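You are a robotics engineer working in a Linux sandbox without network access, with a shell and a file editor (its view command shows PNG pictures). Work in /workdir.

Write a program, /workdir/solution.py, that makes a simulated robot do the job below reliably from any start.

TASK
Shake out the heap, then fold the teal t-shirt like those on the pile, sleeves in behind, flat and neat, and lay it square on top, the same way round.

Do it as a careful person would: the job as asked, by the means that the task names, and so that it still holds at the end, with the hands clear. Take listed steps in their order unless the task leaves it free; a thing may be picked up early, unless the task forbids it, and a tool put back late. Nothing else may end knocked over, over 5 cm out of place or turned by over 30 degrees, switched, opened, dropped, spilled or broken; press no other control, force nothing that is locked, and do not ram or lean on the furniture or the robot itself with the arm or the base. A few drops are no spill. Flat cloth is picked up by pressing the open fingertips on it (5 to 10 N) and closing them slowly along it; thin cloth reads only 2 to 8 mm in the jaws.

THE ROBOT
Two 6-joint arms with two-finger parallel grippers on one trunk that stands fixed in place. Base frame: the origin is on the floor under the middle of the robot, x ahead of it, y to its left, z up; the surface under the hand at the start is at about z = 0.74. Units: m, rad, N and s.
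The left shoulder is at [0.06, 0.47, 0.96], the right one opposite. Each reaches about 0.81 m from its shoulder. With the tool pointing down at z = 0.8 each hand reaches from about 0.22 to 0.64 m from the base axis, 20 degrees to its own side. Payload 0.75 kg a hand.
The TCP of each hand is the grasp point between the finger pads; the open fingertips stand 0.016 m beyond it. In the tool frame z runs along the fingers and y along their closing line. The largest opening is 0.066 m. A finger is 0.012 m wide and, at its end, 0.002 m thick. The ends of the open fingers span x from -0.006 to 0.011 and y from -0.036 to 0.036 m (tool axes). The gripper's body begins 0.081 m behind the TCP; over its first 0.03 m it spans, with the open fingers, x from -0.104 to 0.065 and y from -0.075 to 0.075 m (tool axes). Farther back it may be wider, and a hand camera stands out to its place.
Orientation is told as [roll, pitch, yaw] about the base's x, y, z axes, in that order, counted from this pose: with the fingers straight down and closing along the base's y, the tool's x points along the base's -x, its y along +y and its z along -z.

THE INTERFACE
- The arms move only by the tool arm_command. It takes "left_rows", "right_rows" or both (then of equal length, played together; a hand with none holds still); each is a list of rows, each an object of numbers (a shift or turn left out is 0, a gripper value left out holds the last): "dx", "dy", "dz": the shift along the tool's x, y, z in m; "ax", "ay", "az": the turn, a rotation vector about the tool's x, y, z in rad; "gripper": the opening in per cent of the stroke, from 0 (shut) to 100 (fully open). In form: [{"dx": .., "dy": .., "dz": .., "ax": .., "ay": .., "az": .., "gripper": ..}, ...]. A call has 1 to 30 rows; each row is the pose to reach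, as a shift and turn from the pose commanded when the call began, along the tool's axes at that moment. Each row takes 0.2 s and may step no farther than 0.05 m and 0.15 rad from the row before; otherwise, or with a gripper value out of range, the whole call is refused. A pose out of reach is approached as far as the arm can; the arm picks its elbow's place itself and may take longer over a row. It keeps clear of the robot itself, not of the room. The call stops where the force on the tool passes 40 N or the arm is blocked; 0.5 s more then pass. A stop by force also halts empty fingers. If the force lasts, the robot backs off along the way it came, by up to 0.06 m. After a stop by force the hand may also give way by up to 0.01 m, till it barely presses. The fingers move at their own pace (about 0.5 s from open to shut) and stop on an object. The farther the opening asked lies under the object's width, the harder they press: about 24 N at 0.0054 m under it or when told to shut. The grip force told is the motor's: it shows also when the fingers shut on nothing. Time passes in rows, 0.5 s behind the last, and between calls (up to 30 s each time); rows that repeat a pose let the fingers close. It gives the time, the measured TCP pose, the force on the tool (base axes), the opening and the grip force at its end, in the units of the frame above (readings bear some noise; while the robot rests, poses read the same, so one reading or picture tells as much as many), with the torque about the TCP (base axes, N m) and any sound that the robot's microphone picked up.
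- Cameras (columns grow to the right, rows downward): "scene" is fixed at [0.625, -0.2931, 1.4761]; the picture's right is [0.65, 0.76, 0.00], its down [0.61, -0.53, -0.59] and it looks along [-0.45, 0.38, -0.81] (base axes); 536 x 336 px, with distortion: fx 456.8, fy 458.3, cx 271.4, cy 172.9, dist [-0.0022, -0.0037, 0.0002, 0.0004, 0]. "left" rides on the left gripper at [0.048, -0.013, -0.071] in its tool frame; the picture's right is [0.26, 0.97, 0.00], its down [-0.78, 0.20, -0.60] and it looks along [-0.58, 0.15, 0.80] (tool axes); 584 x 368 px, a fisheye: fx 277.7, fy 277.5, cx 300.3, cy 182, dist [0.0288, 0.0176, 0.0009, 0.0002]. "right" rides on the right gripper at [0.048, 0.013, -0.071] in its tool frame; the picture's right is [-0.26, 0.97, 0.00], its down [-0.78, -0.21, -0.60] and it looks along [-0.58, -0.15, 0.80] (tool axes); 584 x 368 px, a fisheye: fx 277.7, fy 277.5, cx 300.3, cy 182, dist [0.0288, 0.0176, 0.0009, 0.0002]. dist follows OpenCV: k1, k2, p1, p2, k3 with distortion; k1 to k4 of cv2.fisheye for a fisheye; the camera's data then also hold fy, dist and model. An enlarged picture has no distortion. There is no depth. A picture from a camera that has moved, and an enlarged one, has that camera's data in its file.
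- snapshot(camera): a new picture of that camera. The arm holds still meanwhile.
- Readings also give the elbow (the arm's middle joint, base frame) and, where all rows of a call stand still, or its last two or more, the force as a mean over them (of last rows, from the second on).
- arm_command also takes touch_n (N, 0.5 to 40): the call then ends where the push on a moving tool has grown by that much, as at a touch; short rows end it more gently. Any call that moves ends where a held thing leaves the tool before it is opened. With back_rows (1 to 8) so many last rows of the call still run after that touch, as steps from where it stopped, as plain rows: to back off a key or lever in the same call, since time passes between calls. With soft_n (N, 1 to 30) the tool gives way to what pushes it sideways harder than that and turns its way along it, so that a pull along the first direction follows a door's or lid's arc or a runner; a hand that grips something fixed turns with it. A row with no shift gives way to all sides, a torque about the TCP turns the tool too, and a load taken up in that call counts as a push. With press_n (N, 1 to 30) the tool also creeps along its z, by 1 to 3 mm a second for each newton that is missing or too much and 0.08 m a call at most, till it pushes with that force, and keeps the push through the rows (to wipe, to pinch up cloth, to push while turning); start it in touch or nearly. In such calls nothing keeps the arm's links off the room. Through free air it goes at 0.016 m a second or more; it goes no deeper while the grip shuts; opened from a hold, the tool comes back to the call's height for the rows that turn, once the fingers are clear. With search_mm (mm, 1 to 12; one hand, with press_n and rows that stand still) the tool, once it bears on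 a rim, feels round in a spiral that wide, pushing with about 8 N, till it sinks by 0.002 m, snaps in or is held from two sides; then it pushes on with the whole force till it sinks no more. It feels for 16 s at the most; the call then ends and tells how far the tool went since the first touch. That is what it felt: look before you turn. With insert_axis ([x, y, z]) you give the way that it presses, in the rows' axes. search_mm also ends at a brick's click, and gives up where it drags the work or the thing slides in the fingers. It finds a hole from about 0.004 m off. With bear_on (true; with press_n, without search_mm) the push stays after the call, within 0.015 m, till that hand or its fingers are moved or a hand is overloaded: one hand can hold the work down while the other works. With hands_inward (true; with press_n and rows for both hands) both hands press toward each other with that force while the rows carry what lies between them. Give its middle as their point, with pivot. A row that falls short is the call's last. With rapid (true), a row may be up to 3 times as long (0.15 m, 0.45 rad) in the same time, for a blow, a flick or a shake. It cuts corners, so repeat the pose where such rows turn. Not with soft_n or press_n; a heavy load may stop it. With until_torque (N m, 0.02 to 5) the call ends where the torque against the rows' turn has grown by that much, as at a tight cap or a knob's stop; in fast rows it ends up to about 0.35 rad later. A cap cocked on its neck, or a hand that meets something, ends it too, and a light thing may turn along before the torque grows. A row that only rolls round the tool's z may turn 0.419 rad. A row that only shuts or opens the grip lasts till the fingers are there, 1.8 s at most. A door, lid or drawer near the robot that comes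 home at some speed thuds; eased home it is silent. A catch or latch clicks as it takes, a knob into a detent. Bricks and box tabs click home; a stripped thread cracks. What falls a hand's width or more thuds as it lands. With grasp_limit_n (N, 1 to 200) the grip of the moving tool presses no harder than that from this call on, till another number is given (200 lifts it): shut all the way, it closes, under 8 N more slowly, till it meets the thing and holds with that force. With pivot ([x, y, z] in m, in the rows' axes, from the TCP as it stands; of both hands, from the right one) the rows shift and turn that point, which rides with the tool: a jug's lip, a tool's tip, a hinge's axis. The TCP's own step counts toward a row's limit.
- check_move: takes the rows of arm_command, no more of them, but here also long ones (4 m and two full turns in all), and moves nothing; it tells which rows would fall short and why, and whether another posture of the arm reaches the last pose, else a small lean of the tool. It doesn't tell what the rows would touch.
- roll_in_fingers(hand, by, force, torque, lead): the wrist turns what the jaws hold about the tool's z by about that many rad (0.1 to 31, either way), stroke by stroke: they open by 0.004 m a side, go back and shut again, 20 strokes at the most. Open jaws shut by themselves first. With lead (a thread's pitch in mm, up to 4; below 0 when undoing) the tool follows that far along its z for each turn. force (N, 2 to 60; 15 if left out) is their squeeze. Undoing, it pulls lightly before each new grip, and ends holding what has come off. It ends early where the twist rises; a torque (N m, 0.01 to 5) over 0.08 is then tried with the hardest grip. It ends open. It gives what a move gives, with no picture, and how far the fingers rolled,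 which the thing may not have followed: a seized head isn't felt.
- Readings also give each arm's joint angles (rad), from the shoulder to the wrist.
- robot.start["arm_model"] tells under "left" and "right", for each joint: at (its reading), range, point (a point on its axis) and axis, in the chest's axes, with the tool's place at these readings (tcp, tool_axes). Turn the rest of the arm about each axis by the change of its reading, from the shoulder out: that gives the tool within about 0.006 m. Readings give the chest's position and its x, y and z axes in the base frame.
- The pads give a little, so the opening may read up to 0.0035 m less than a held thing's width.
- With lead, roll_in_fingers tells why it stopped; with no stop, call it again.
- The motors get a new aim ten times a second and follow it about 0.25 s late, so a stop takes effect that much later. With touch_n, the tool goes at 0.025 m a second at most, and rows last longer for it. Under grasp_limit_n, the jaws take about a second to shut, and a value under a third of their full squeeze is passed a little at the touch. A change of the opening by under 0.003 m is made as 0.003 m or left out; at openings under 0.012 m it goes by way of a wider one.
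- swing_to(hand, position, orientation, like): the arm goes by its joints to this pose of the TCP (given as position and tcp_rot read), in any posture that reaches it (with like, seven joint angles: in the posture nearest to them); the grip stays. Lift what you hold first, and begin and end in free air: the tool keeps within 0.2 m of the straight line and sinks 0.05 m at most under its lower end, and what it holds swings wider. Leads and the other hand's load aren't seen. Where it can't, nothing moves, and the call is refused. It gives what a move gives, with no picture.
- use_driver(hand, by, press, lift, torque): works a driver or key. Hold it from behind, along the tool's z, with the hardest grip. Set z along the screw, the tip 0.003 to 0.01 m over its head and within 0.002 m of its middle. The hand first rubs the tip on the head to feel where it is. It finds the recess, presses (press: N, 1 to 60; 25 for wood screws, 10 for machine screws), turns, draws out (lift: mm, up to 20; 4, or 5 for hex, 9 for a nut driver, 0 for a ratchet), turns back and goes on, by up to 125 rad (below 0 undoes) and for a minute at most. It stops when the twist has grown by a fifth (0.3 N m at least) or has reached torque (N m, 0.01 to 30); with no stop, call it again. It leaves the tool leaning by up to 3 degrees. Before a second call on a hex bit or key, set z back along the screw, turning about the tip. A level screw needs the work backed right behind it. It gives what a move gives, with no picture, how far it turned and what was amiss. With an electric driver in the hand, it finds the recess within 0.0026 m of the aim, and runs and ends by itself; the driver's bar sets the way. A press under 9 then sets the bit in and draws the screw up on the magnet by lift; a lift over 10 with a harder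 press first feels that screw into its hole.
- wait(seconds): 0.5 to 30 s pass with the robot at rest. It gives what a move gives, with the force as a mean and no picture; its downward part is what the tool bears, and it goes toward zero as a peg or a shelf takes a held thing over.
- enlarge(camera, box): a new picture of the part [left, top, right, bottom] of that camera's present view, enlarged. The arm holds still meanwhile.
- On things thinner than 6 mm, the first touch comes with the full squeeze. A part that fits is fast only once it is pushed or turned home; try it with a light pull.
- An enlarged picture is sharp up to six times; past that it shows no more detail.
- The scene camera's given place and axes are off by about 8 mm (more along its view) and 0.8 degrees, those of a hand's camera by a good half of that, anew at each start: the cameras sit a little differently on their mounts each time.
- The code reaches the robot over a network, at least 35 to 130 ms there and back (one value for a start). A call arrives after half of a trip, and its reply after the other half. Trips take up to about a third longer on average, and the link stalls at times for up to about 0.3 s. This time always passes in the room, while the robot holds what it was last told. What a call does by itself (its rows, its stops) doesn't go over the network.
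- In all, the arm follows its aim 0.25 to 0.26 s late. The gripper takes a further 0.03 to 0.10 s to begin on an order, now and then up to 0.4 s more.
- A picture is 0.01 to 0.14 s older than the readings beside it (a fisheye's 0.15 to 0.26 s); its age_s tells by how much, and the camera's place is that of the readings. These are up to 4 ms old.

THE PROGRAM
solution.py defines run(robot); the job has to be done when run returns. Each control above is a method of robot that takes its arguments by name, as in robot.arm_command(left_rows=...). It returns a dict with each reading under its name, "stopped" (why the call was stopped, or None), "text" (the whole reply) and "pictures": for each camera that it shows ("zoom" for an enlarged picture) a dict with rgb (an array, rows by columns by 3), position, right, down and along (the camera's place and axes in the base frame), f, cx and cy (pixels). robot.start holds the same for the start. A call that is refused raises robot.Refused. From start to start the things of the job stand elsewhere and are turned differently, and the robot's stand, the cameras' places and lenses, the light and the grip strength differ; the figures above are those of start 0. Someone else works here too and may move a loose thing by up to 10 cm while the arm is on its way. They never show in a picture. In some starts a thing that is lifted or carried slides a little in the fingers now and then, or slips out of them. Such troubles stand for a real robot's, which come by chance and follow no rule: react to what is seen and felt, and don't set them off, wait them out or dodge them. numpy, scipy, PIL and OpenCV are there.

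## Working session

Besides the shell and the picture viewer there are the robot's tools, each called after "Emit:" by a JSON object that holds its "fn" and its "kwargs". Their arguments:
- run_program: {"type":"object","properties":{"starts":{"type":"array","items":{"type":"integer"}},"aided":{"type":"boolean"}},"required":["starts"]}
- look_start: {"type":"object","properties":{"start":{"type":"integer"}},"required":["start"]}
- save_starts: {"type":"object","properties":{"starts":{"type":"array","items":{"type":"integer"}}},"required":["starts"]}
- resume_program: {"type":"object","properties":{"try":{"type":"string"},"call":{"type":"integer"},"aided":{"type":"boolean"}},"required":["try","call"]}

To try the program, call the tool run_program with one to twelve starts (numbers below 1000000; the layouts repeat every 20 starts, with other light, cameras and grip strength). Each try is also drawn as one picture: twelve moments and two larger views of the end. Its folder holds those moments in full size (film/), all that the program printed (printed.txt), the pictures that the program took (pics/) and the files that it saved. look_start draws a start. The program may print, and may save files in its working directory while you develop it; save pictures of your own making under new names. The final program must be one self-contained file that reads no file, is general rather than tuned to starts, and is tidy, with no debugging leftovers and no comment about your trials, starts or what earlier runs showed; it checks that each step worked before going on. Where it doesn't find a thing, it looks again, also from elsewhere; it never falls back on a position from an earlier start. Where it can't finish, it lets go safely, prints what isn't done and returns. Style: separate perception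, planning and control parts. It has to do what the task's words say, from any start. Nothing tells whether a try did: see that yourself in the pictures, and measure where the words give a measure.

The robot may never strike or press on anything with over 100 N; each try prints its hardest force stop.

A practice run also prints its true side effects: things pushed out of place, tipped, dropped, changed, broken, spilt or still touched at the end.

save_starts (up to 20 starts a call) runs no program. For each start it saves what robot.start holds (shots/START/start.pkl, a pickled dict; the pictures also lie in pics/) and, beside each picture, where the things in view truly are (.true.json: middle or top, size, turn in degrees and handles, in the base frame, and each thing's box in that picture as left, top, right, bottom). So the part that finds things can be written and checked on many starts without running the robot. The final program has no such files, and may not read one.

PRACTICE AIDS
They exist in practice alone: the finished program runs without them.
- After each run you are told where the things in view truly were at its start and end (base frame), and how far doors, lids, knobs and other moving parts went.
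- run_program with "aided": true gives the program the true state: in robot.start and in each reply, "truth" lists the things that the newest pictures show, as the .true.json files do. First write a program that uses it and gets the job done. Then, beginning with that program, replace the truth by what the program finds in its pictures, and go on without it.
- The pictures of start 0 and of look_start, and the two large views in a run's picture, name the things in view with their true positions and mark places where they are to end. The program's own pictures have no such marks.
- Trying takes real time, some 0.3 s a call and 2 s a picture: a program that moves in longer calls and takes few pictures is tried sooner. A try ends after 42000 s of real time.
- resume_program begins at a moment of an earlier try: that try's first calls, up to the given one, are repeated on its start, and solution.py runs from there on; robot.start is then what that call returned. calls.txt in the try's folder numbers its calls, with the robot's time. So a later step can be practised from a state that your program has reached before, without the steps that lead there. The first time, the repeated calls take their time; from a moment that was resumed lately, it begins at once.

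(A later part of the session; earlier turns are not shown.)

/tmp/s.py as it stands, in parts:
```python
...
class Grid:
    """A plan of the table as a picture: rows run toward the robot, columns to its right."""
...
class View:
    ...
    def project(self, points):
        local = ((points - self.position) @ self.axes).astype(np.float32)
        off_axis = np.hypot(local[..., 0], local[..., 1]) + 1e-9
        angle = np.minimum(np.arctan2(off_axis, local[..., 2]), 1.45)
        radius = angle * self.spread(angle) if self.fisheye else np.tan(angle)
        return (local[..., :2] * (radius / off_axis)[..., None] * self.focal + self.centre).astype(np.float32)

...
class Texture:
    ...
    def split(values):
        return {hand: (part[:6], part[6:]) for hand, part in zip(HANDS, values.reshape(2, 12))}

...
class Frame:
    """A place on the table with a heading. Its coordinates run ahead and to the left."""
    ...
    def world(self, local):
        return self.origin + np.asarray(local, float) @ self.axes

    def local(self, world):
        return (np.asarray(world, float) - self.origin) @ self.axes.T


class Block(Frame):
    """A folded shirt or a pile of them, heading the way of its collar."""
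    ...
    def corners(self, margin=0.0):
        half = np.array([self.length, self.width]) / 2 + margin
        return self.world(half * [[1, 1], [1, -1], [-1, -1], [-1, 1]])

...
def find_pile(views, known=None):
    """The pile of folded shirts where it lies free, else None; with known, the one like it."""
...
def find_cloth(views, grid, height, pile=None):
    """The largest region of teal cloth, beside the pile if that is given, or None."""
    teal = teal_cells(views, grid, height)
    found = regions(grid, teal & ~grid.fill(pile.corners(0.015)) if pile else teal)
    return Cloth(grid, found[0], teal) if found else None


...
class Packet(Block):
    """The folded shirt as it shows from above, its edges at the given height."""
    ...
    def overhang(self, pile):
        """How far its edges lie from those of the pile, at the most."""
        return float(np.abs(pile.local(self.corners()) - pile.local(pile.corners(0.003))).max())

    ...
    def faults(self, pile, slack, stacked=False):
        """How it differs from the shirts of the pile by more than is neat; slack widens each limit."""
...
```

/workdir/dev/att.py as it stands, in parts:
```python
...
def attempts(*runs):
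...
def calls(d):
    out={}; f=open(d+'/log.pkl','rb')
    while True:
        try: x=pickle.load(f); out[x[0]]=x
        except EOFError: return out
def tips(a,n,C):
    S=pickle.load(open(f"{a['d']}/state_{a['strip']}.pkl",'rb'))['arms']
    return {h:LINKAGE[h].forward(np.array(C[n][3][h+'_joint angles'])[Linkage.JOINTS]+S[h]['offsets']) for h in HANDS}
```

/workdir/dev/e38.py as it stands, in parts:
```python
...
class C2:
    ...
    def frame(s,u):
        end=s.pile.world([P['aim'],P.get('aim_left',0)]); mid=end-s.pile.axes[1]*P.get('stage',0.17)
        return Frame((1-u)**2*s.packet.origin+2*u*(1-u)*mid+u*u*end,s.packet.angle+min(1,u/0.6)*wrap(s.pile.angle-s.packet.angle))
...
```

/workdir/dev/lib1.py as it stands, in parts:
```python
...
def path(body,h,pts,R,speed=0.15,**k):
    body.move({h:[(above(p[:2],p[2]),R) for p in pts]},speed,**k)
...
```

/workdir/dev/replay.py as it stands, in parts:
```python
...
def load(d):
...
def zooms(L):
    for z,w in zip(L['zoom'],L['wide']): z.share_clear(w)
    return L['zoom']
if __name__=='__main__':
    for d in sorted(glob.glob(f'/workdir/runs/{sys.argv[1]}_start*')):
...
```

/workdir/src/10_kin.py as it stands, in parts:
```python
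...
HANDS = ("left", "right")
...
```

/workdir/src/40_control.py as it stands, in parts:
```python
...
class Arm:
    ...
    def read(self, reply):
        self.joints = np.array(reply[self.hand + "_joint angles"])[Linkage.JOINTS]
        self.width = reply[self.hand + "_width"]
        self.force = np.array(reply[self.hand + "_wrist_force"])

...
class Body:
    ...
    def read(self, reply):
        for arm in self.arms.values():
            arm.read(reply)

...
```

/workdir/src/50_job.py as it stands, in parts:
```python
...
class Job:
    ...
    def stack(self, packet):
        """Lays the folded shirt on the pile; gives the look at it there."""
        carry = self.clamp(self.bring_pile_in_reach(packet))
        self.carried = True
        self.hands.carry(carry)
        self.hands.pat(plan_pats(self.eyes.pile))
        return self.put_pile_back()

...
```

```bash
cd /workdir; ls -d runs/06[34]*; for n in 166 178 179; do ls runs/06[34]_start$n 2>&1 | head; tail -3 runs/06[34]_start$n/calls.txt; cat runs/06[34]_start$n/printed.txt; ls runs/06[34]_start$n/pics | sort -n | tail -3; done; df -h /workdir | tail -1; free -g
```

```text
runs/064_start160
runs/064_start161
runs/064_start163
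runs/064_start164
runs/064_start165
runs/064_start166
runs/064_start169
runs/064_start170
runs/064_start171
runs/064_start177
runs/064_start178
runs/064_start179
pics
printed.txt
solution.py
995_zoom.png
996_zoom.json
996_zoom.png
pics
printed.txt
solution.py
932_zoom.png
933_zoom.json
933_zoom.png
pics
printed.txt
solution.py
943_zoom.png
944_zoom.json
944_zoom.png
/dev/vda        252G   22G   60G  27% /
               total        used        free      shared  buff/cache   available
Mem:               3           0           2           0           0           3
Swap:              0           0           0tail: cannot open 'runs/06[34]_start166/calls.txt' for reading: No such file or directory
tail: cannot open 'runs/06[34]_start178/calls.txt' for reading: No such file or directory
tail: cannot open 'runs/06[34]_start179/calls.txt' for reading: No such file or directory
```

Emit:
{"fn": "save_starts", "kwargs": {"starts": [160,161,164,165,171,177,163,170,169]}}

```text
shots/160: start.pkl, pics/000_scene.true.json, pics/000_right.true.json, pics/000_left.true.json
shots/161: start.pkl, pics/000_scene.true.json, pics/000_right.true.json, pics/000_left.true.json
shots/164: start.pkl, pics/000_scene.true.json, pics/000_right.true.json, pics/000_left.true.json
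shots/165: start.pkl, pics/000_scene.true.json, pics/000_right.true.json, pics/000_left.true.json
shots/171: start.pkl, pics/000_scene.true.json, pics/000_right.true.json, pics/000_left.true.json
shots/177: start.pkl, pics/000_scene.true.json, pics/000_right.true.json, pics/000_left.true.json
shots/163: start.pkl, pics/000_scene.true.json, pics/000_right.true.json, pics/000_left.true.json
shots/170: start.pkl, pics/000_scene.true.json, pics/000_right.true.json, pics/000_left.true.json
shots/169: start.pkl, pics/000_scene.true.json, pics/000_right.true.json, pics/000_left.true.json
```

```bash
cd /workdir && for n in 166 178 179 171 165 177; do echo "== $n"; ls -l --time-style=full-iso runs/064_start$n | cut -c24-; ls -lt --time-style=full-iso runs/064_start$n/pics | sed -n '2,4p;$p' | cut -c24-; du -sh runs/064_start$n/pics; done; du -sh runs/062_start149/pics; dmesg 2>/dev/null | tail -5
```

```text
== 166

t  20480 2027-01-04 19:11:36.472299414 +0000 pics
t      0 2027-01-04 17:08:26.569950534 +0000 printed.txt
t 103065 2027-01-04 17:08:26.289371423 +0000 solution.py
t    272 1970-01-01 00:00:00.000000000 +0000 000_left.json
t 263838 1970-01-01 00:00:00.000000000 +0000 000_left.png
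t    271 1970-01-01 00:00:00.000000000 +0000 000_right.json
t 505872 1970-01-01 00:00:00.000000000 +0000 996_zoom.png
103M	runs/064_start166/pics
== 178

t  20480 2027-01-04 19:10:58.552578532 +0000 pics
t      0 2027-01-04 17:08:16.804695689 +0000 printed.txt
t 103065 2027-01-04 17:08:16.531982054 +0000 solution.py
t    273 1970-01-01 00:00:00.000000000 +0000 000_left.json
t 335925 1970-01-01 00:00:00.000000000 +0000 000_left.png
t    276 1970-01-01 00:00:00.000000000 +0000 000_right.json
t 479384 1970-01-01 00:00:00.000000000 +0000 933_zoom.png
103M	runs/064_start178/pics
== 179

t  20480 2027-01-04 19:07:46.506025849 +0000 pics
t      0 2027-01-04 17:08:16.957473869 +0000 printed.txt
t 103065 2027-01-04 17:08:16.675188707 +0000 solution.py
t    273 1970-01-01 00:00:00.000000000 +0000 000_left.json
t 326427 1970-01-01 00:00:00.000000000 +0000 000_left.png
t    272 1970-01-01 00:00:00.000000000 +0000 000_right.json
t 430953 1970-01-01 00:00:00.000000000 +0000 944_zoom.png
98M	runs/064_start179/pics
== 171

t   17527 1970-01-01 00:00:00.000000000 +0000 calls.txt
t    4096 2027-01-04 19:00:34.177287968 +0000 film
t 1334885 1970-01-01 00:00:00.000000000 +0000 film.png
t   20480 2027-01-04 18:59:49.069515470 +0000 pics
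t      35 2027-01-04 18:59:49.673286091 +0000 printed.txt
t  103065 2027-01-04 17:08:17.859653774 +0000 solution.py
t    272 1970-01-01 00:00:00.000000000 +0000 000_left.json
t 277454 1970-01-01 00:00:00.000000000 +0000 000_left.png
t    276 1970-01-01 00:00:00.000000000 +0000 000_right.json
t 458585 1970-01-01 00:00:00.000000000 +0000 824_zoom.png
77M	runs/064_start171/pics
== 165

t   14400 1970-01-01 00:00:00.000000000 +0000 calls.txt
t    4096 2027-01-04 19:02:00.113291592 +0000 film
t 1389640 1970-01-01 00:00:00.000000000 +0000 film.png
t   16384 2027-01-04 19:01:17.933579201 +0000 pics
t      35 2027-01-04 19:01:18.525289838 +0000 printed.txt
t  103065 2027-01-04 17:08:16.192872922 +0000 solution.py
t    272 1970-01-01 00:00:00.000000000 +0000 000_left.json
t 244705 1970-01-01 00:00:00.000000000 +0000 000_left.png
t    276 1970-01-01 00:00:00.000000000 +0000 000_right.json
t 490050 1970-01-01 00:00:00.000000000 +0000 686_zoom.png
61M	runs/064_start165/pics
== 177

t   12295 1970-01-01 00:00:00.000000000 +0000 calls.txt
t    4096 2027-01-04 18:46:20.061251943 +0000 film
t 1303064 1970-01-01 00:00:00.000000000 +0000 film.png
t   16384 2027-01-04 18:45:39.827302866 +0000 pics
t      35 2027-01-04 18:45:40.413250270 +0000 printed.txt
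t  103065 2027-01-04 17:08:28.626604355 +0000 solution.py
t    271 1970-01-01 00:00:00.000000000 +0000 000_left.json
t 294294 1970-01-01 00:00:00.000000000 +0000 000_left.png
t    275 1970-01-01 00:00:00.000000000 +0000 000_right.json
t 465804 1970-01-01 00:00:00.000000000 +0000 593_zoom.png
59M	runs/064_start177/pics
109M	runs/062_start149/pics
```

Emit:
{"fn": "save_starts", "kwargs": {"starts": [166,178,179]}}

```text
shots/166: start.pkl, pics/000_scene.true.json, pics/000_right.true.json, pics/000_left.true.json
shots/178: start.pkl, pics/000_scene.true.json, pics/000_right.true.json, pics/000_left.true.json
shots/179: start.pkl, pics/000_scene.true.json, pics/000_right.true.json, pics/000_left.true.json
```

```bash
cd /workdir && cat > dev/rp_att.py <<'EOF'
import sys; sys.path.insert(0,'/workdir/dev')
from replay import *
sel=sys.argv[2:]
for d in sorted(glob.glob(f'/workdir/runs/{sys.argv[1]}_start*')):
    n=d.split('start')[-1]
    if sel and n not in sel: continue
    looks,ag=load(d); pile=None; R=[]
    for L in looks:
        if len(L['wide'])<2: continue
        p=S.find_pile(L['wide'],pile); pile=p or pile
        c=S.find_cloth(L['wide'],S.TABLE,0.015,pile)
        R.append(dict(num=L['wide'][0].num,area=c.area if c else 0,outline=c.outline if c else None,pile=dict(pile.__dict__),seen=bool(p),zoom=len(L['zoom'])))
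    pickle.dump(R,open(d+'/replay.pkl','wb'))
    print(n,'%.2f'%ag,' '.join('%d:%.0f'%(r['num'],r['area']*1000) for r in R),flush=True)
EOF
(python3 dev/rp_att.py 064 166 178 160 161 164 163 > /tmp/a.txt 2>&1 & python3 dev/rp_att.py 064 179 165 171 177 170 169 > /tmp/b.txt 2>&1; wait); cat /tmp/a.txt /tmp/b.txt
```

```text
160 0.90 49:24 67:55 85:64 104:124 125:95 145:108 163:129 175:118 188:109 203:132 223:94 235:73 247:59 262:23 271:27 276:27 292:43 308:54 327:84 346:97 364:90 381:115 400:126 418:125 431:111 443:99 457:132 477:92 489:81 500:65 515:31 523:34 532:37 545:37 573:0 587:0
161 0.93 49:27 66:41 85:54 105:102 125:113 146:100 164:104 186:131 199:118 211:104 226:134 250:95 262:82 275:68 290:35 299:41 311:41 341:0 354:0
163 0.91 48:27 66:35 85:55 106:82 126:93 146:109 169:124 183:117 195:107 210:130 230:96 243:83 254:69 270:32 278:35 287:41 299:41 329:0 341:0
164 0.89 49:24 66:51 83:58 104:90 123:101 143:90 162:95 182:127 195:115 207:100 221:133 239:91 251:76 264:64 280:33 288:38 297:38 309:38 322:38 352:0 364:0 377:0
166 0.88 48:24 65:49 83:46 107:36 127:89 148:120 169:124 181:114 194:96 207:130 220:116 234:130 254:89 266:76 277:63 292:29 301:36 315:37 326:36 355:0 372:9 383:9 395:9 406:9 411:9 414:9 427:16 430:16 445:44 461:42 479:56 497:112 516:118 535:127 547:114 561:129 579:92 592:77 603:60 618:30 626:35 634:35 647:35 659:35 687:0 701:0 706:0 709:0 721:18 724:18 738:31 755:53 771:47 789:57 807:119 825:95 843:108 861:126 873:114 885:99 899:129 918:93 931:80 943:67 957:31 965:34 974:41 979:41 993:28
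178 0.92 49:24 67:52 85:48 105:91 126:94 146:99 165:120 185:129 204:129 216:119 228:98 242:128 262:92 275:78 288:61 303:30 311:36 323:36 335:36 348:36 360:35 389:0 403:14 416:14 421:14 424:14 437:18 440:18 460:43 475:45 494:64 511:96 528:116 545:128 557:115 570:99 584:132 602:94 614:81 627:65 641:32 649:35 658:39 669:39 680:39 693:39 721:0 735:0 746:0 751:0 754:0 768:21 771:21 785:34 800:37 815:29 829:38 845:46 862:58 877:43 893:54 911:73 930:97
165 0.91 49:25 66:47 85:50 105:70 126:115 146:34 162:53 187:48 205:82 225:130 243:129 256:116 268:98 282:132 305:90 317:78 330:65 345:31 353:35 361:39 366:39 381:33 409:31 431:42 454:64 472:101 490:100 507:116 524:127 537:117 549:105 564:132 582:92 593:76 606:62 620:30 629:36 642:36 671:0 683:0
169 0.92 49:27 69:35 88:50 110:98 137:94 156:86 171:53 187:59 207:98 230:117 250:97 268:112 287:128 303:113 316:99 329:132 342:118 357:133 380:90 393:75 405:60 420:30 428:33 437:38 448:38 477:0
170 0.92 49:26 68:40 87:50 107:93 127:98 148:115 167:127 179:120 194:130 214:94 227:83 240:66 255:31 264:38 275:38 287:38 301:39 331:0 345:0 358:0
171 0.91 48:27 66:31 85:45 105:93 128:99 148:89 167:102 186:129 199:117 212:104 227:131 240:120 254:133 274:96 285:83 298:72 313:34 322:39 330:43 335:43 350:37 366:53 385:92 403:101 422:94 441:102 460:125 472:115 485:101 499:131 519:96 526:95 542:51 557:45 575:60 592:119 609:101 627:109 649:126 661:114 673:100 687:133 710:97 722:82 735:69 750:31 758:34 767:40 780:40 809:0 821:0
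177 0.82 49:26 67:32 86:48 107:84 127:102 146:108 169:124 182:114 195:99 210:129 231:85 244:72 257:61 272:30 280:34 285:34 300:31 316:55 333:57 352:88 370:97 387:104 406:125 421:113 433:101 447:129 467:98 479:81 492:67 506:32 515:35 523:39 536:39 548:39 577:0 590:18
179 0.94 48:24 66:49 84:55 104:85 125:90 145:109 164:117 177:112 190:103 205:127 218:114 233:127 253:95 265:78 278:64 293:30 302:37 317:37 328:37 357:0 372:16 377:16 380:16 395:18 398:18 413:46 428:49 447:78 466:126 484:97 501:104 518:128 531:120 542:108 556:131 574:96 587:81 599:67 613:32 622:38 636:39 664:0 678:25 684:25 687:25 701:28 704:28 720:42 735:42 754:83 772:93 791:86 809:119 820:110 835:121 854:86 866:71 879:61 893:31 901:36 920:41 930:42 941:31
```

```bash
cd /workdir && (python3 dev/measure.py 064 160 161 164 163 165 > /tmp/a.txt 2>&1 & python3 dev/measure.py 064 171 177 170 169 > /tmp/b.txt 2>&1; wait); cat /tmp/a.txt /tmp/b.txt
python3 -c "
import cv2,numpy as np
R=[cv2.imread(f'/workdir/dev/end_064_{n}.png')[:,:748] for n in (160,161,163,164,165,170,171,177,169)]+[cv2.imread(f'/workdir/dev/end_064_169.png')[:,748:]]
cv2.imwrite('/workdir/m.png',np.vstack([np.hstack(R[i:i+2]) for i in range(0,10,2)]))"
```

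```text
160 pile [210 174] table [221 179] on [217 177] end [217 176] shift by print [-1  4] turn 1.1 corner 7 out 8 sticks 4 collar 0.66 3 print 6 0.99 pushed [ 22 -87] left [-1  4] 0.7
161 pile [209 175] table [228 190] on [221 199] end [220 197] shift by print [ 4 -1] turn -1.2 corner 20 out 21 sticks 6 collar 0.72 1 print 5 0.95 pushed [  9 -50] left [-4  8] 1.5
163 pile [213 174] table [234 193] on [224 190] end [220 191] shift by print [-2 -5] turn -2.2 corner 19 out 20 sticks 9 collar 0.48 18 print 7 0.99 pushed [-53 -27] left [ -9 -17] 0.5
164 pile [209 173] table [217 190] on [217 184] end [222 183] shift by print [5 6] turn 4.7 corner 17 out 15 sticks 4 collar 0.83 3 print 9 1.03 pushed [-40 -64] left [-5  1] 4.4
165 pile [209 172] table [219 173] on [222 182] end [222 182] shift by print [ 0 -5] turn -1.2 corner 17 out 17 sticks 7 collar 0.76 6 print 4 1.02 pushed [ -2 -68] left [ 1 -9] 0.9
169 pile [210 172] table [231 167] on [234 165] end [234 165] shift by print [ -5 -10] turn -0.5 corner 18 out 21 sticks 7 collar 0.76 6 print 7 0.93 pushed [  3 -19] left [ -1 -31] -1.6
170 pile [210 173] table [223 181] on [223 187] end [221 186] shift by print [-6  1] turn -2.0 corner 14 out 14 sticks 5 collar 0.65 2 print 3 1.01 pushed [-66 -89] left [-14   0] 5.5
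171 pile [209 174] table [231 182] on [222 188] end [224 187] shift by print [-4  1] turn 2.4 corner 15 out 14 sticks 3 collar 0.71 9 print 10 0.97 pushed [ 16 -64] left [-1 -1] 0.3
177 pile [208 174] table [218 185] on [219 193] end [219 192] shift by print [-5 -2] turn -0.4 corner 14 out 18 sticks 7 collar 0.72 4 print 0 1.06 pushed [-13 -79] left [ 0 -8] -4.6
```

View /workdir/m.png

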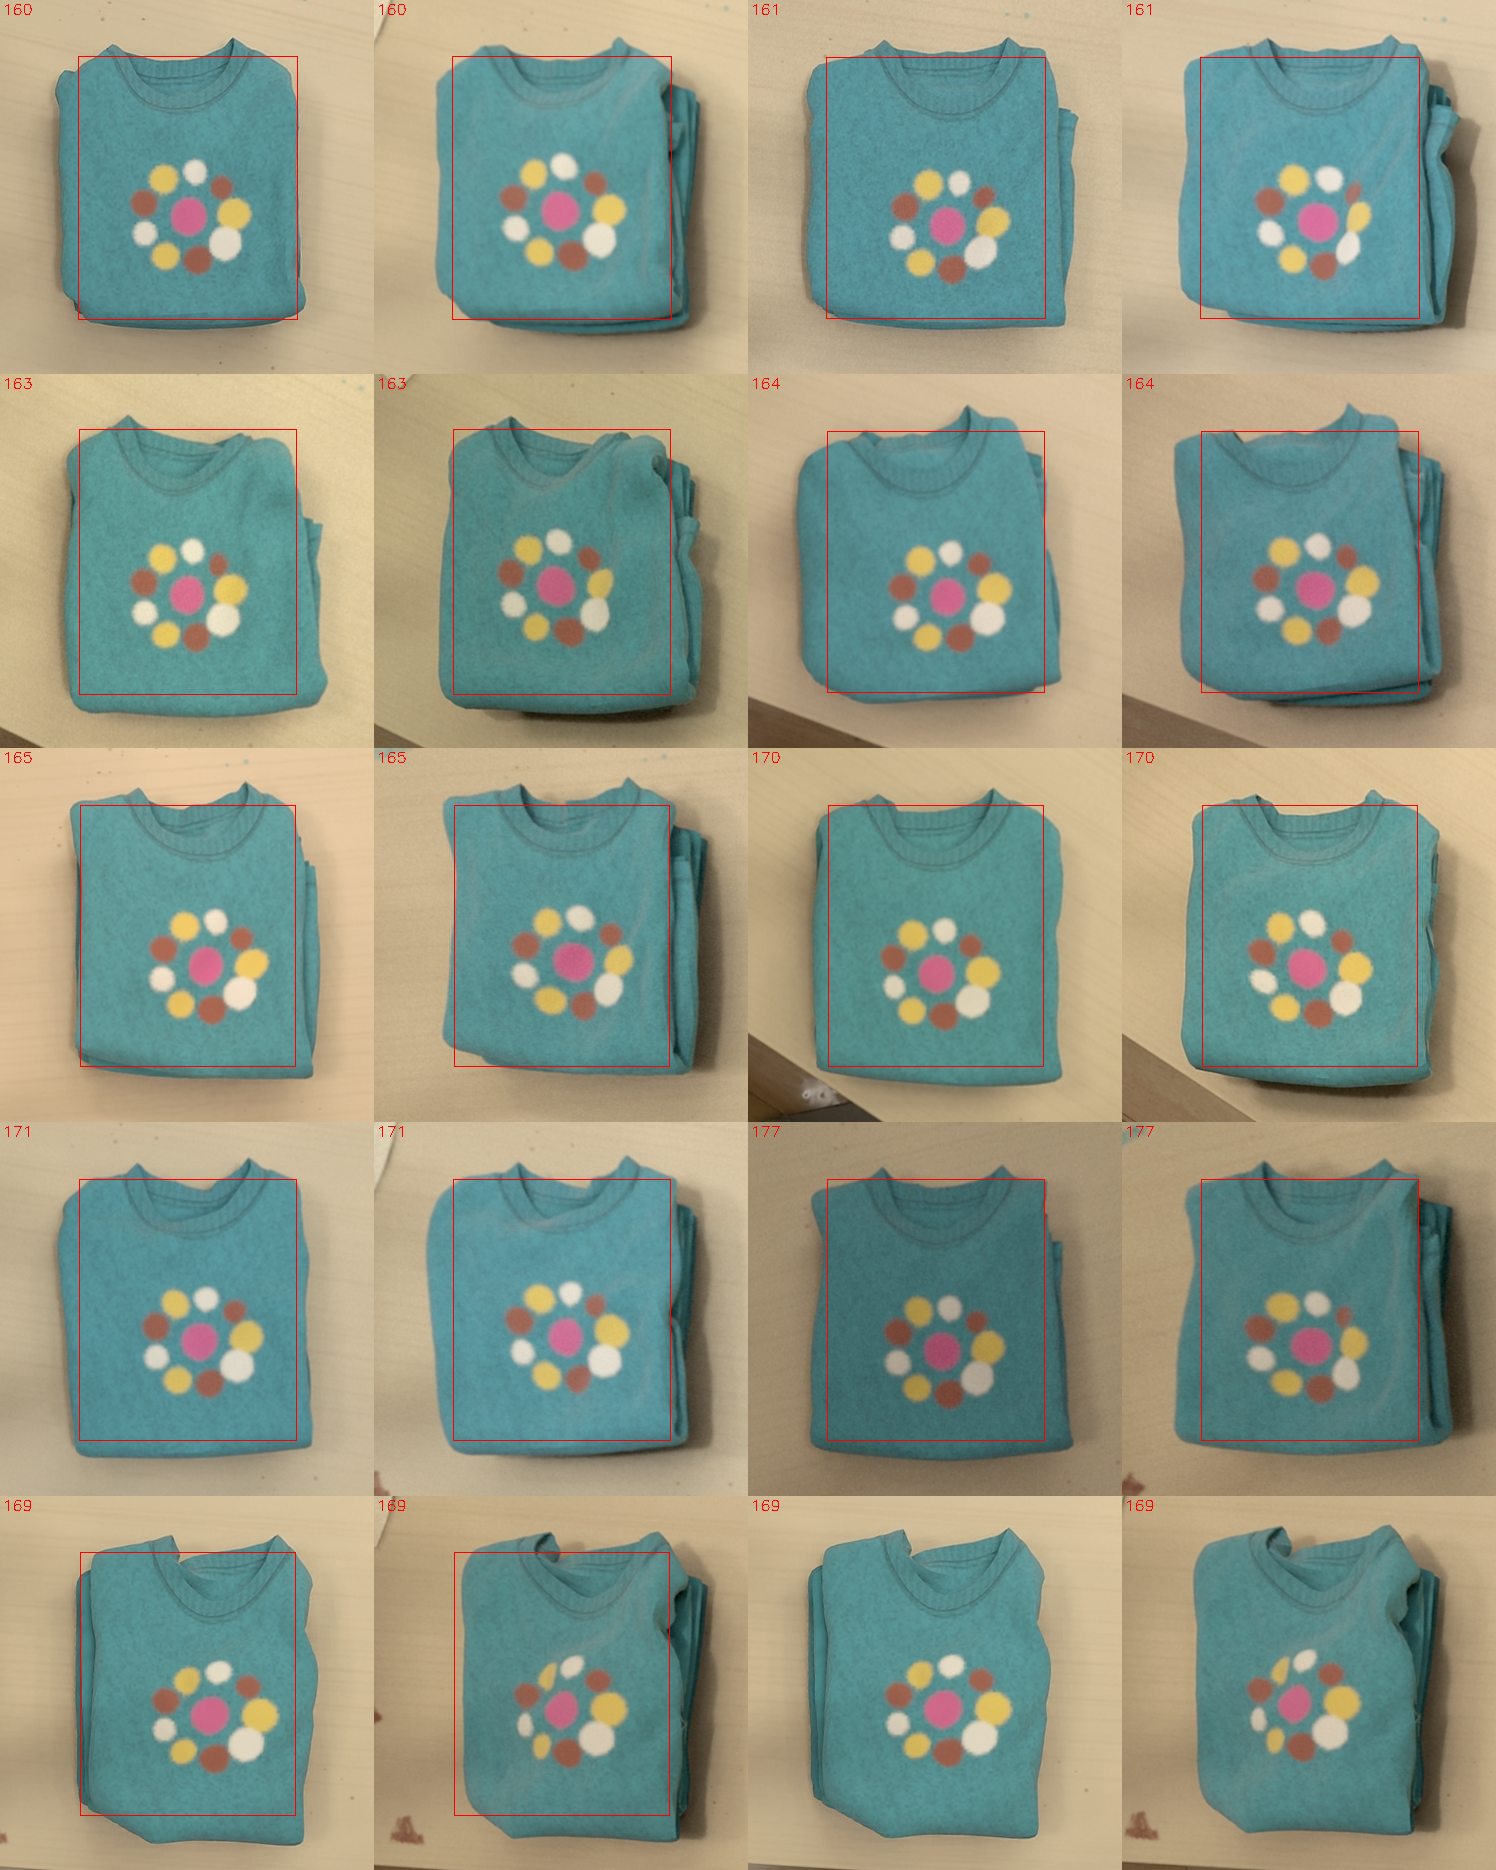

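```bash
cd /workdir && cat > dev/rp_carry.py <<'EOF'
import sys; sys.path.insert(0,'/workdir/dev')
from replay import *
def ortho(view,frame,h,half=0.16,step=0.00107):
    n=int(2*half/step); a=half-step*np.arange(n); loc=np.stack(np.meshgrid(a,a,indexing='ij'),-1)
    P=np.dstack([frame.world(loc),np.full((n,n),S.TABLE_Z+h)])
    im=cv2.remap(view.rgb,view.project(P),None,cv2.INTER_CUBIC)[...,::-1]
    return (255*(im/255.)**0.7).astype(np.uint8).copy(),lambda xy:np.round((half-frame.local(xy))[...,::-1]/step).astype(np.int32)
def packet(L,out,h,way,pl=None):
    lo,hi=out.min(0)-0.025,out.max(0)+0.025
    z=zooms(L); c=S.find_cloth(z,S.Grid((lo[0],hi[0]),(lo[1],hi[1]),0.001),h,pl)
    return S.Packet(z,c,way,h)
def block(d): b=S.Block.__new__(S.Block); b.__dict__.update(d); return b
mm=lambda x:np.round(np.array(x)*1000).astype(int)
def desc(p,pile): return f"{mm([p.length,p.width])} fill {p.fill:.3f} out {mm(p.sticks_out)} wid {mm(p.widest)} cre {p.creases*1e4:.1f} col {p.collar:.2f} {mm(p.collar_offset)} pr {mm(min(p.print_offset,1))} {p.print_share:.2f} op {mm(max(p.over_print,-1))} oh {mm(p.overhang(pile))}"
if __name__=='__main__':
  rows=[]
  for a in sys.argv[1:]:
    run,n,*nums=a.split(':'); d=f'/workdir/runs/{run}_start{n}'; looks,_=load(d); R=pickle.load(open(d+'/replay.pkl','rb'))
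    for num in nums:
        k=[r['num'] for r in R].index(int(num)); pile=block(R[k-1]['pile']); h=pile.height+0.022
        pk=packet(looks[k-1],R[k-1]['outline'],0.02,np.array([1.,0]),pile); t=packet(looks[k],pile.corners(0.05),h,pile.axes[0])
        print(n,num,'pile',mm(pile.origin),round(np.degrees(pile.angle)),pile.height,desc(pk,pile),'\n    ',desc(t,pile),t.faults(pile,0.003,True))
        row=[ortho(z,pk,0.02)[0] for z in zooms(looks[k-1])]
        for z in zooms(looks[k]):
            im,px=ortho(z,pile,h-0.008); cv2.polylines(im,[px(pile.corners())],True,(0,0,255),1); row.append(im)
        cv2.putText(row[0],f'{n}:{num}',(2,14),0,0.5,(0,0,255)); rows.append(np.hstack(row))
  cv2.imwrite('/workdir/m.png',np.vstack(rows))
EOF
python3 dev/rp_carry.py 064:166:355:687 064:178:389:721 064:179:357:664
```

```text
166 355 pile [475 189] -3 0.034 [223 173] fill 0.950 out 6 wid 183 cre 0.2 col 0.60 5 pr 10 0.99 op 140 oh 256 
     [227 186] fill 0.946 out 8 wid 201 cre 10.3 col 0.79 1 pr 17 1.01 op 135 oh 32 ['it is not smooth', 'it does not lie square on the pile']
166 687 pile [476 184] 4 0.034 [218 171] fill 0.942 out 7 wid 181 cre 0.5 col 0.62 1 pr 2 0.94 op 121 oh 255 
     [224 178] fill 0.934 out 8 wid 189 cre 0.2 col 0.62 18 pr 4 1.05 op 136 oh 25 ['it does not lie square on the pile']
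178 389 pile [385 192] 28 0.034 [222 165] fill 0.955 out 5 wid 174 cre 0.1 col 0.60 10 pr 3 0.95 op 135 oh 332 
     [224 178] fill 0.928 out 6 wid 186 cre 1.6 col 0.66 26 pr 6 1.02 op 140 oh 16 ['its front is off the middle']
178 721 pile [385 212] 28 0.034 [220 184] fill 0.952 out 8 wid 195 cre 0.1 col 0.75 6 pr 8 0.96 op 134 oh 322 
     [233 182] fill 0.950 out 6 wid 189 cre 9.7 col 0.62 0 pr 6 0.91 op 128 oh 19 ['it is not smooth']
179 357 pile [477 197] 0 0.04 [228 168] fill 0.973 out 11 wid 185 cre 0.5 col 0.46 15 pr 4 0.91 op 130 oh 266 
     [217 178] fill 0.969 out 6 wid 187 cre 2.0 col 0.69 2 pr 8 1.00 op 128 oh 19 []
179 664 pile [492 175] 5 0.04 [223 180] fill 0.958 out 9 wid 194 cre 0.3 col 0.45 5 pr 5 1.02 op 136 oh 221 
     [226 196] fill 0.948 out 4 wid 202 cre 2.8 col 0.80 0 pr 2 1.03 op 135 oh 14 []
```

View /workdir/m.png

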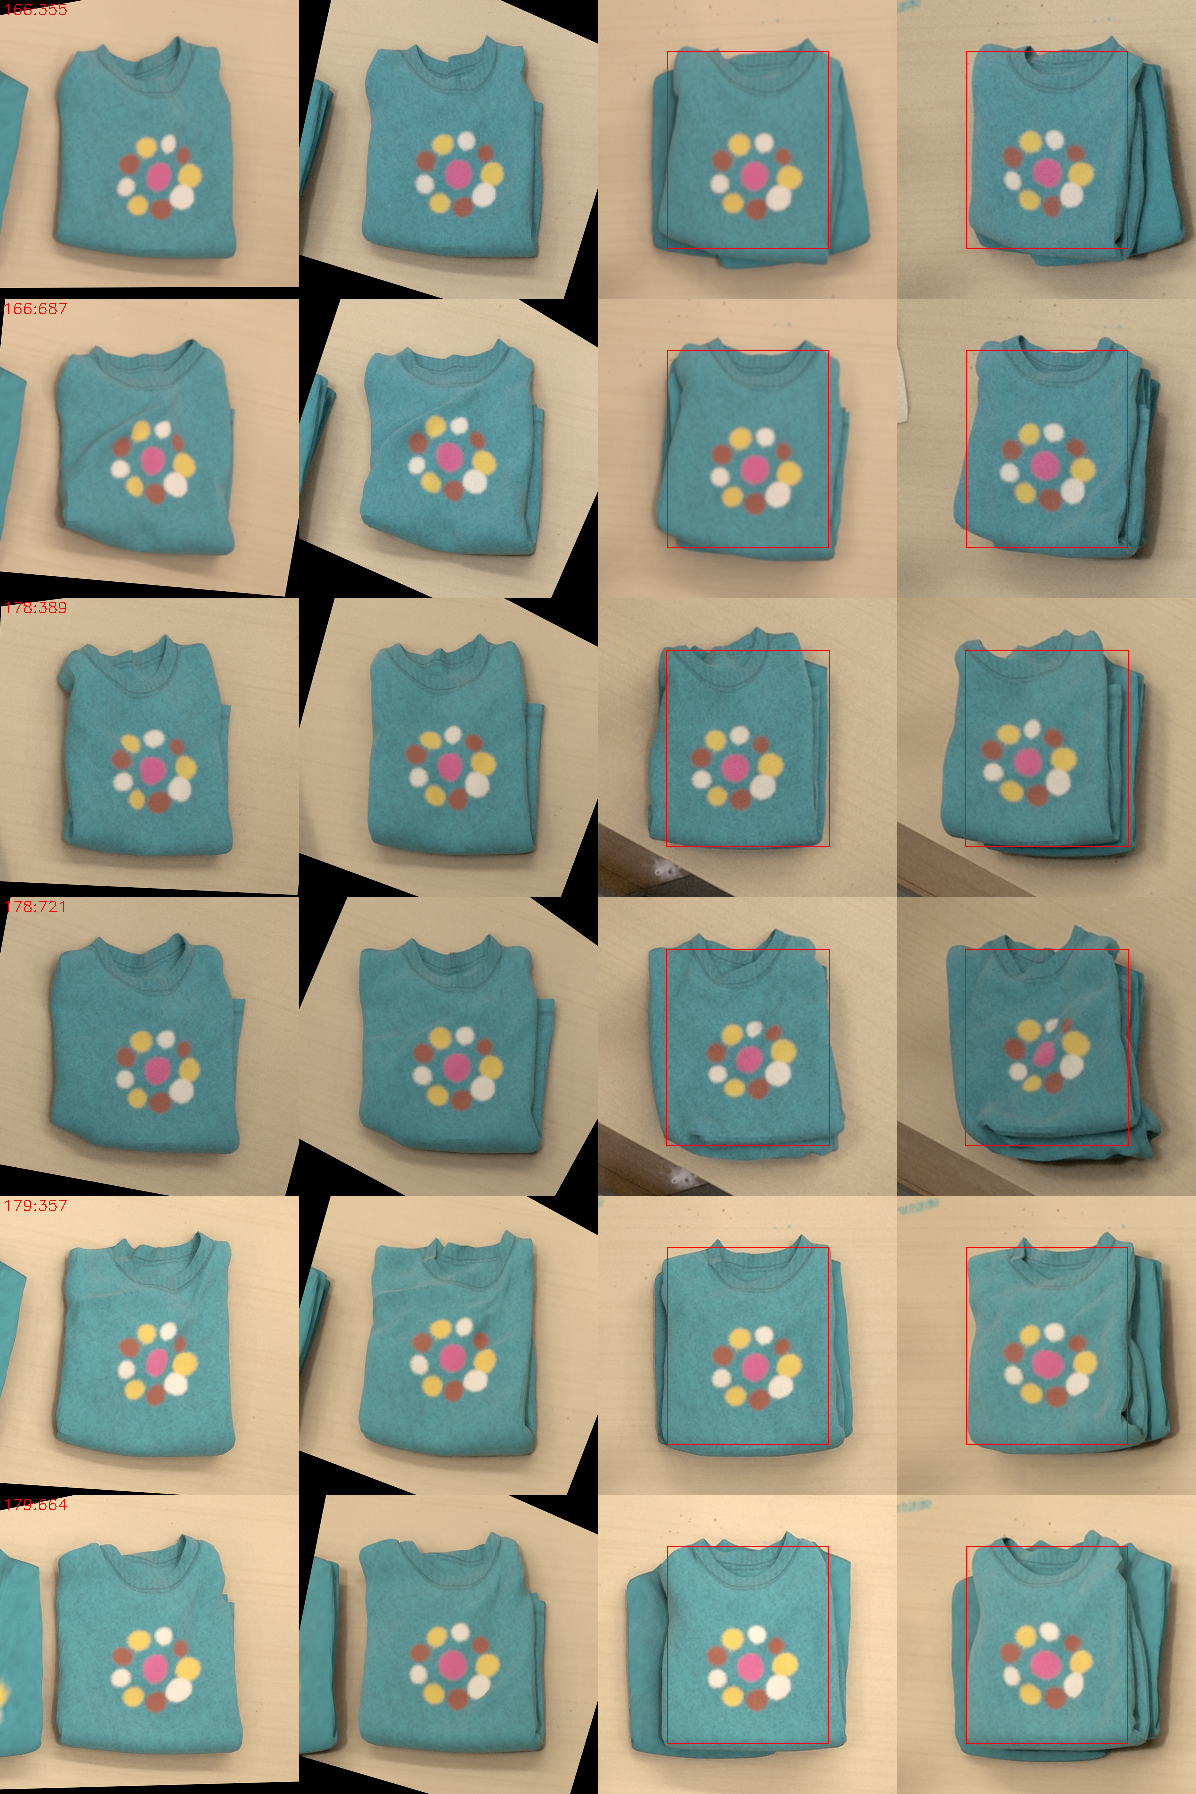

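```bash
cd /workdir && cat > dev/rp_pile.py <<'EOF'
import sys; sys.path.insert(0,'/workdir/dev')
from rp_carry import *
T=[]
for a in sys.argv[1:]:
    run,n,*nums=a.split(':'); d=f'/workdir/runs/{run}_start{n}'; looks,_=load(d); R=pickle.load(open(d+'/replay.pkl','rb'))
    home=block(R[0]['pile']); F=S.Frame(home.origin+[-0.02,-0.04],0)
    for num in nums:
        k=[r['num'] for r in R].index(int(num)); L=looks[k]; col=[]
        for i in (0,1):
            im,px=ortho(L['wide'][i],F,0.02,0.2,0.0022)
            if len(L['zoom'])==2:
                z,_=ortho(L['zoom'][i],F,0.02,0.2,0.0022); m=cv2.erode((z.max(-1)>0).astype(np.uint8),np.ones((3,3)))>0; im[m]=z[m]
            col.append(im)
        cv2.polylines(col[0],[px(home.corners())],True,(0,0,255),1); cv2.putText(col[0],f'{n}:{num}',(2,14),0,0.5,(0,0,255)); T.append(np.vstack(col))
T+=[T[0]*0]*(-len(T)%9)
cv2.imwrite('/workdir/m.png',np.vstack([np.hstack(T[i:i+9]) for i in range(0,len(T),9)]))
EOF
python3 dev/rp_pile.py 064:166:301:315:326:355:372:406:445:647:659 064:179:302:317:328:357:372:413:636:664:678 064:178:311:323:335:348:360:389:403:416:460:658:669:680:693:721:735:746:785:930
```

```text
(no output)
```

View /workdir/m.png

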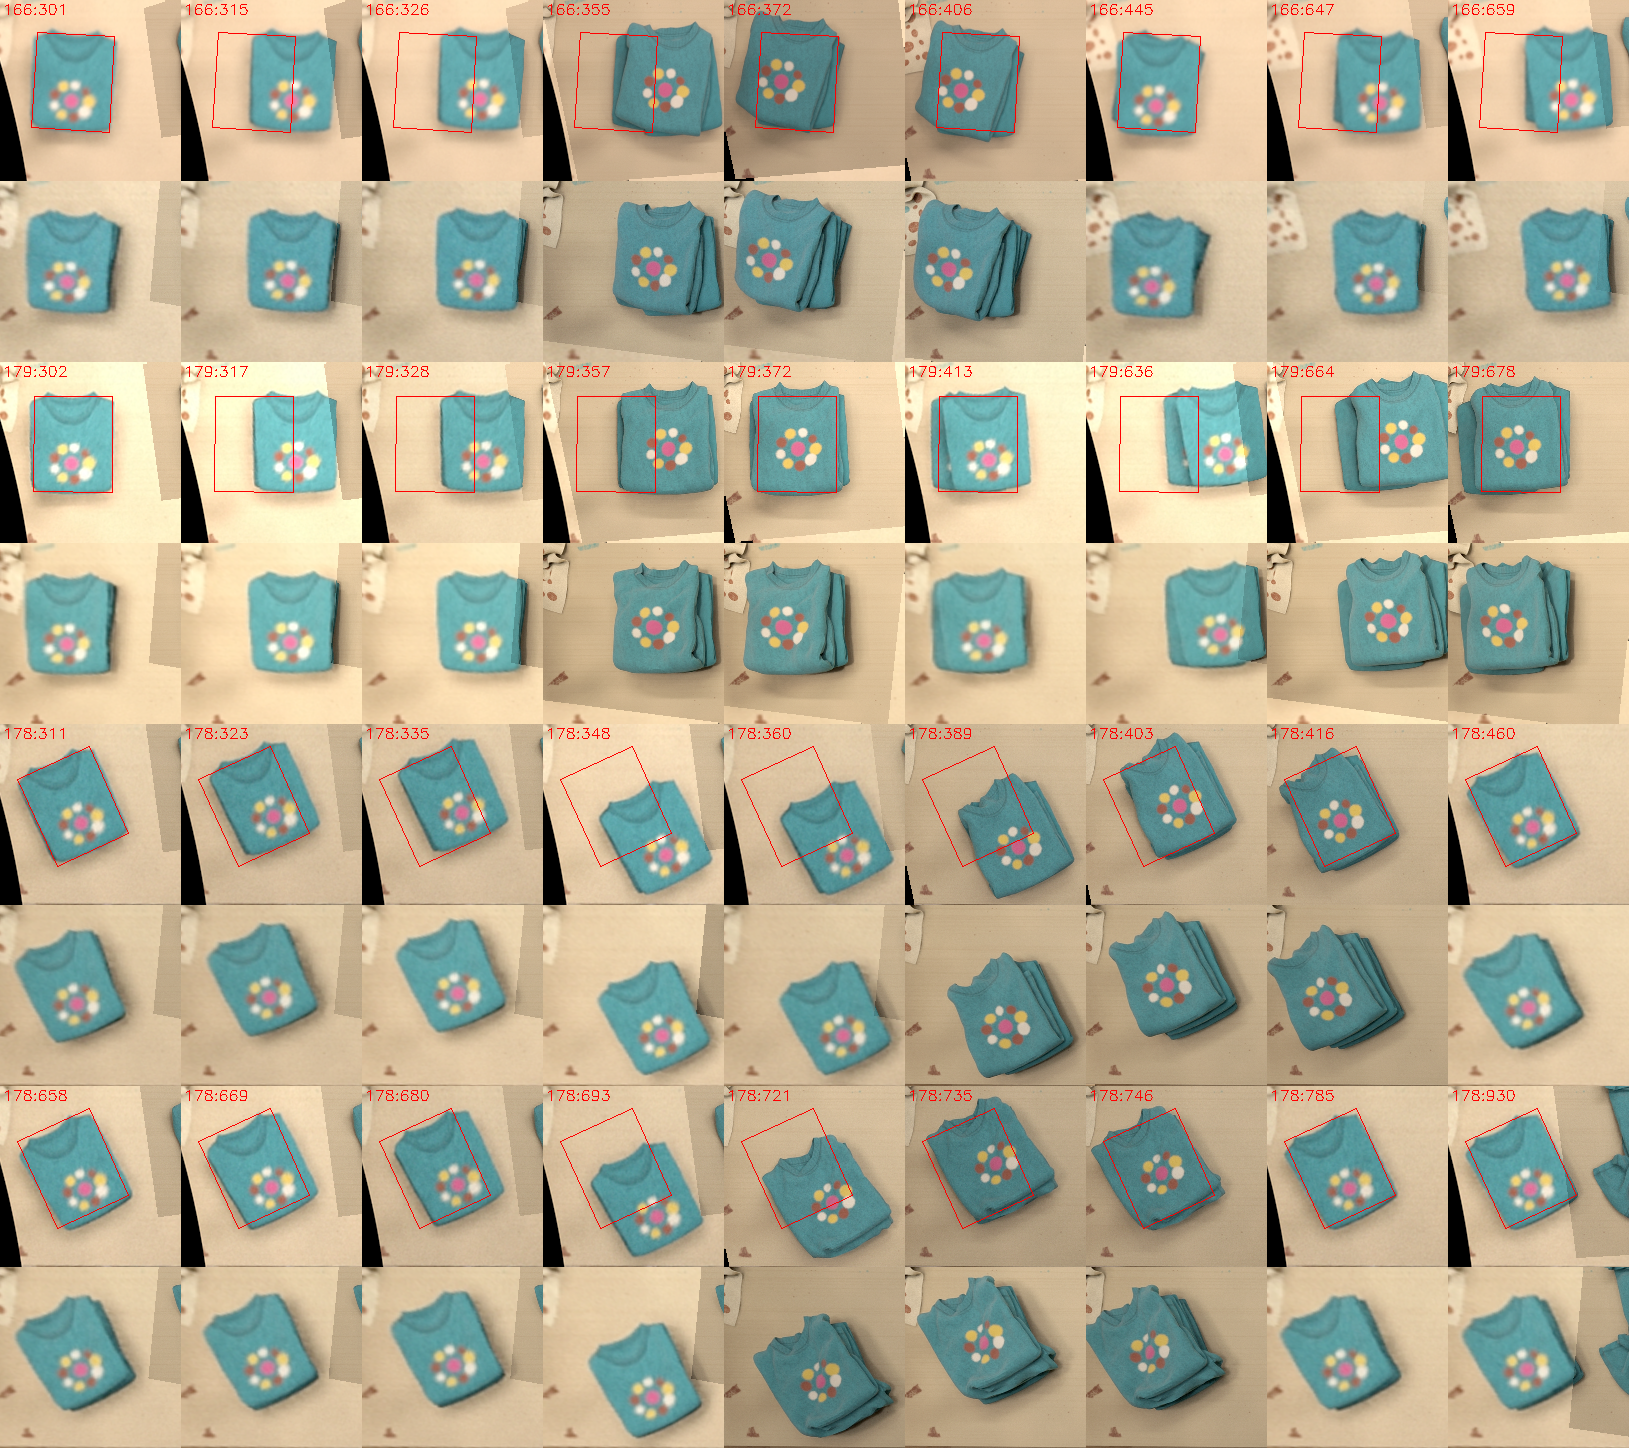

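```bash
cd /workdir && cat dev/pilehist.py; cat dev/ld.py; cat > dev/shear.py <<'EOF'
exec(open('/workdir/dev/att.py').read())
for a in attempts(*sys.argv[1:]):
    if not a['piles']: continue
    out=[]
    for n in (a['last_packet'],a['piles'][0]):
        L,t,x=pickle.load(open(f"{a['d']}/views_{n:03d}.pkl",'rb')); T=sorted([q for q in t if q['name'].startswith('folded teal')],key=lambda q:-q['centre'][2])
        out.append(np.array([[*q['centre'][:2],q['yaw']/1000] for q in T]))
    C=calls(a['d']); k=a['piles'][0]; ns=[n for n in range(a['last_packet']+1,k) if C[n][1]=='arm_command']
    both=[n for n in ns if 'left_rows' in C[n][2] and 'right_rows' in C[n][2]]
    dn=both[-4]; tp=tips(a,dn,C); cl=both[-7]; tc=tips(a,cl,C)
    print(a['name'],'pile',mm(x['pile']['origin']),mm([x['pile']['height']]),'moved',mm(out[1]-out[0]),'| down z',mm([tp[h][0][2]-0.74 for h in HANDS]),'tilt',np.round([np.arccos(-tp[h][1][2,2]) for h in HANDS],2),[C[dn][3][h+'_wrist_force'][2] for h in HANDS],'| clamp L',mm(tc['left'][0]),np.round(tc['left'][1][2],2))
EOF
python3 dev/shear.py 060 061
```

```text
import glob,re,sys,numpy as np
for d in sorted(sum([glob.glob(f'/workdir/runs/{r}_start*') for r in sys.argv[1:]],[])):
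    last=None; ev=[]; out=''; first=None
    for l in open(d+'/log.txt'):
        m=re.match(r'  # (LAY \w|HANG|STROKE|PUSH \w|STRIP|CLAMP|TAKEOFF)',l)
        if m: ev.append(m.group(1)+(l[l.rindex('['):].strip() if 'PUSH' in l else ''))
        if '# LOOK' in l and '[([' in l:
            P=eval(l[l.index('[(['):l.index(' rss')]); v=np.array([[*p[0],p[1]] for p in P])
            if len(v)<2: continue
            if last is None: first=v; out+=f' start {v[0,:2]} {v[0,2]+90:.0f}'
            elif np.abs((v-last)*[1000,1000,2]).max()>6: out+=f"\n    {l.split()[2]} {' '.join(ev)}: {np.round((v-last)*[1000,1000,1]).astype(int).tolist()}"
            last=v; ev=[]
    print(d[-12:],out,'\n    total',np.round((last-first)*[1000,1000,1]).astype(int).tolist())
import sys,glob
src=''.join(open(f).read() for f in sorted(glob.glob('/workdir/src/[0-9]*.py')))+open('/workdir/dev/harness.py').read()
exec(compile(src,'all','exec'))
100/0 pile  432  218   36 moved    1   -1   -1    1   -1    0 | down z   64   66 tilt [0.8  0.96] [1.4, 0.8] | clamp L  558   -4  752 [-0.01 -0.53 -0.84]
101/0 pile  468  197   36 moved    1  -17    4    0   -2   -1 | down z   68   67 tilt [0.81 0.97] [1.9, 1.2] | clamp L  590   27  753 [-0.02 -0.54 -0.84]
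102/1 pile  469  225   32 moved    0    0    0    0    0    0 | down z   61   63 tilt [0.8  0.99] [0.6, 0.6] | clamp L  575   22  751 [-0.01 -0.54 -0.84]
103/0 pile  409  203   40 moved    0   -1   -1    1   -1    0 | down z   69   70 tilt [0.8  0.93] [1.1, 1.6] | clamp L  547  -17  753 [-0.01 -0.54 -0.84]
105/0 pile  452  185   38 moved   -5    9    2   -2    3    0 | down z   65   66 tilt [0.81 0.83] [1.3, 0.4] | clamp L  582    5  751 [-0.03 -0.56 -0.83]
110/1 pile  367  219   32 moved    0   -1    0    0    0    0 | down z   60   61 tilt [0.8  0.92] [0.6, 0.4] | clamp L  558   18  752 [-0.02 -0.54 -0.84]
119/1 pile  435  231   38 moved    0    0    0    0    0    0 | down z   68   71 tilt [0.8  0.86] [1.7, 0.4] | clamp L  580   29  752 [-0.01 -0.54 -0.84]
93/0 pile  425  260   38 moved    0   -2   -1    0   -1   -1 | down z   67   55 tilt [0.8  0.96] [1.7, -1.9] | clamp L  586   -1  746 [-0.04 -0.59 -0.81]
96/0 pile  415  262   34 moved    1   -1   -1    0   -1    0 | down z   62   68 tilt [0.8  0.96] [1.3, 1.2] | clamp L  560    9  753 [-0.01 -0.54 -0.84]
97/1 pile  463  224   38 moved   -4    5    0    0    0   -1 | down z   66   67 tilt [0.8  0.96] [0.7, 1.4] | clamp L  583   20  747 [-0.01 -0.53 -0.85]
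120/0 pile  436  200   36 moved    0   -1   -1    1   -1   -1 | down z   65   68 tilt [0.81 0.98] [1.2, 0.4] | clamp L  556   -5  752 [-0.01 -0.54 -0.84]
121/1 pile  448  183   34 moved    0    1    0    0    0    0 | down z   63   67 tilt [0.8  0.84] [1.8, 1.4] | clamp L  561   10  753 [-0.01 -0.53 -0.85]
122/1 pile  467  221   34 moved   -1    5   -2   -1    0    0 | down z   63   65 tilt [0.8  0.95] [0.5, 1.0] | clamp L  564   13  750 [-0.01 -0.54 -0.84]
123/0 pile  409  203   38 moved    0    0    0    0    0    0 | down z   63   71 tilt [0.81 0.88] [1.1, 0.9] | clamp L  553  -13  757 [-0.01 -0.53 -0.85]
123/1 pile  422  202   38 moved    0    0    0    0    0    0 | down z   65   67 tilt [0.8  0.88] [0.9, 0.5] | clamp L  554  -27  754 [-0.08 -0.6  -0.8 ]
124/0 pile  398  215   38 moved    0    0    0    0    0    0 | down z   66   67 tilt [0.81 0.8 ] [1.6, 0.0] | clamp L  554   11  752 [-0.01 -0.54 -0.84]
125/0 pile  439  212   36 moved   -1    1    1    0    1    0 | down z   64   64 tilt [0.8  0.84] [0.7, 1.2] | clamp L  553   14  753 [-0.   -0.54 -0.84]
126/0 pile  421  223   34 moved   -1    1    0    0    0    0 | down z   63   64 tilt [0.8  0.83] [0.4, 1.1] | clamp L  572   24  753 [-0.01 -0.54 -0.84]
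130/0 pile  375  197   34 moved    1    0    0    0    0    0 | down z   62   63 tilt [0.81 0.9 ] [1.7, 0.5] | clamp L  562   10  752 [-0.03 -0.55 -0.84]
131/0 pile  432  207   36 moved    0   -1    0    0    0    0 | down z   63   69 tilt [0.81 0.85] [1.8, 0.7] | clamp L  565   -1  752 [-0.02 -0.54 -0.84]
137/0 pile  424  237   44 moved    0    0    0    0    0    0 | down z   72   71 tilt [0.8  0.87] [0.7, -0.4] | clamp L  575   43  750 [-0.01 -0.53 -0.85]
138/0 pile  379  204   34 moved    0    0    0    0    0    0 | down z   61   66 tilt [0.8  0.87] [0.6, 1.4] | clamp L  559   24  752 [-0.01 -0.53 -0.85]
139/0 pile  449  197   36 moved    3   -7    1    3   -5    1 | down z   66   66 tilt [0.81 0.85] [1.9, 0.8] | clamp L  574   16  752 [-0.01 -0.54 -0.84]
```

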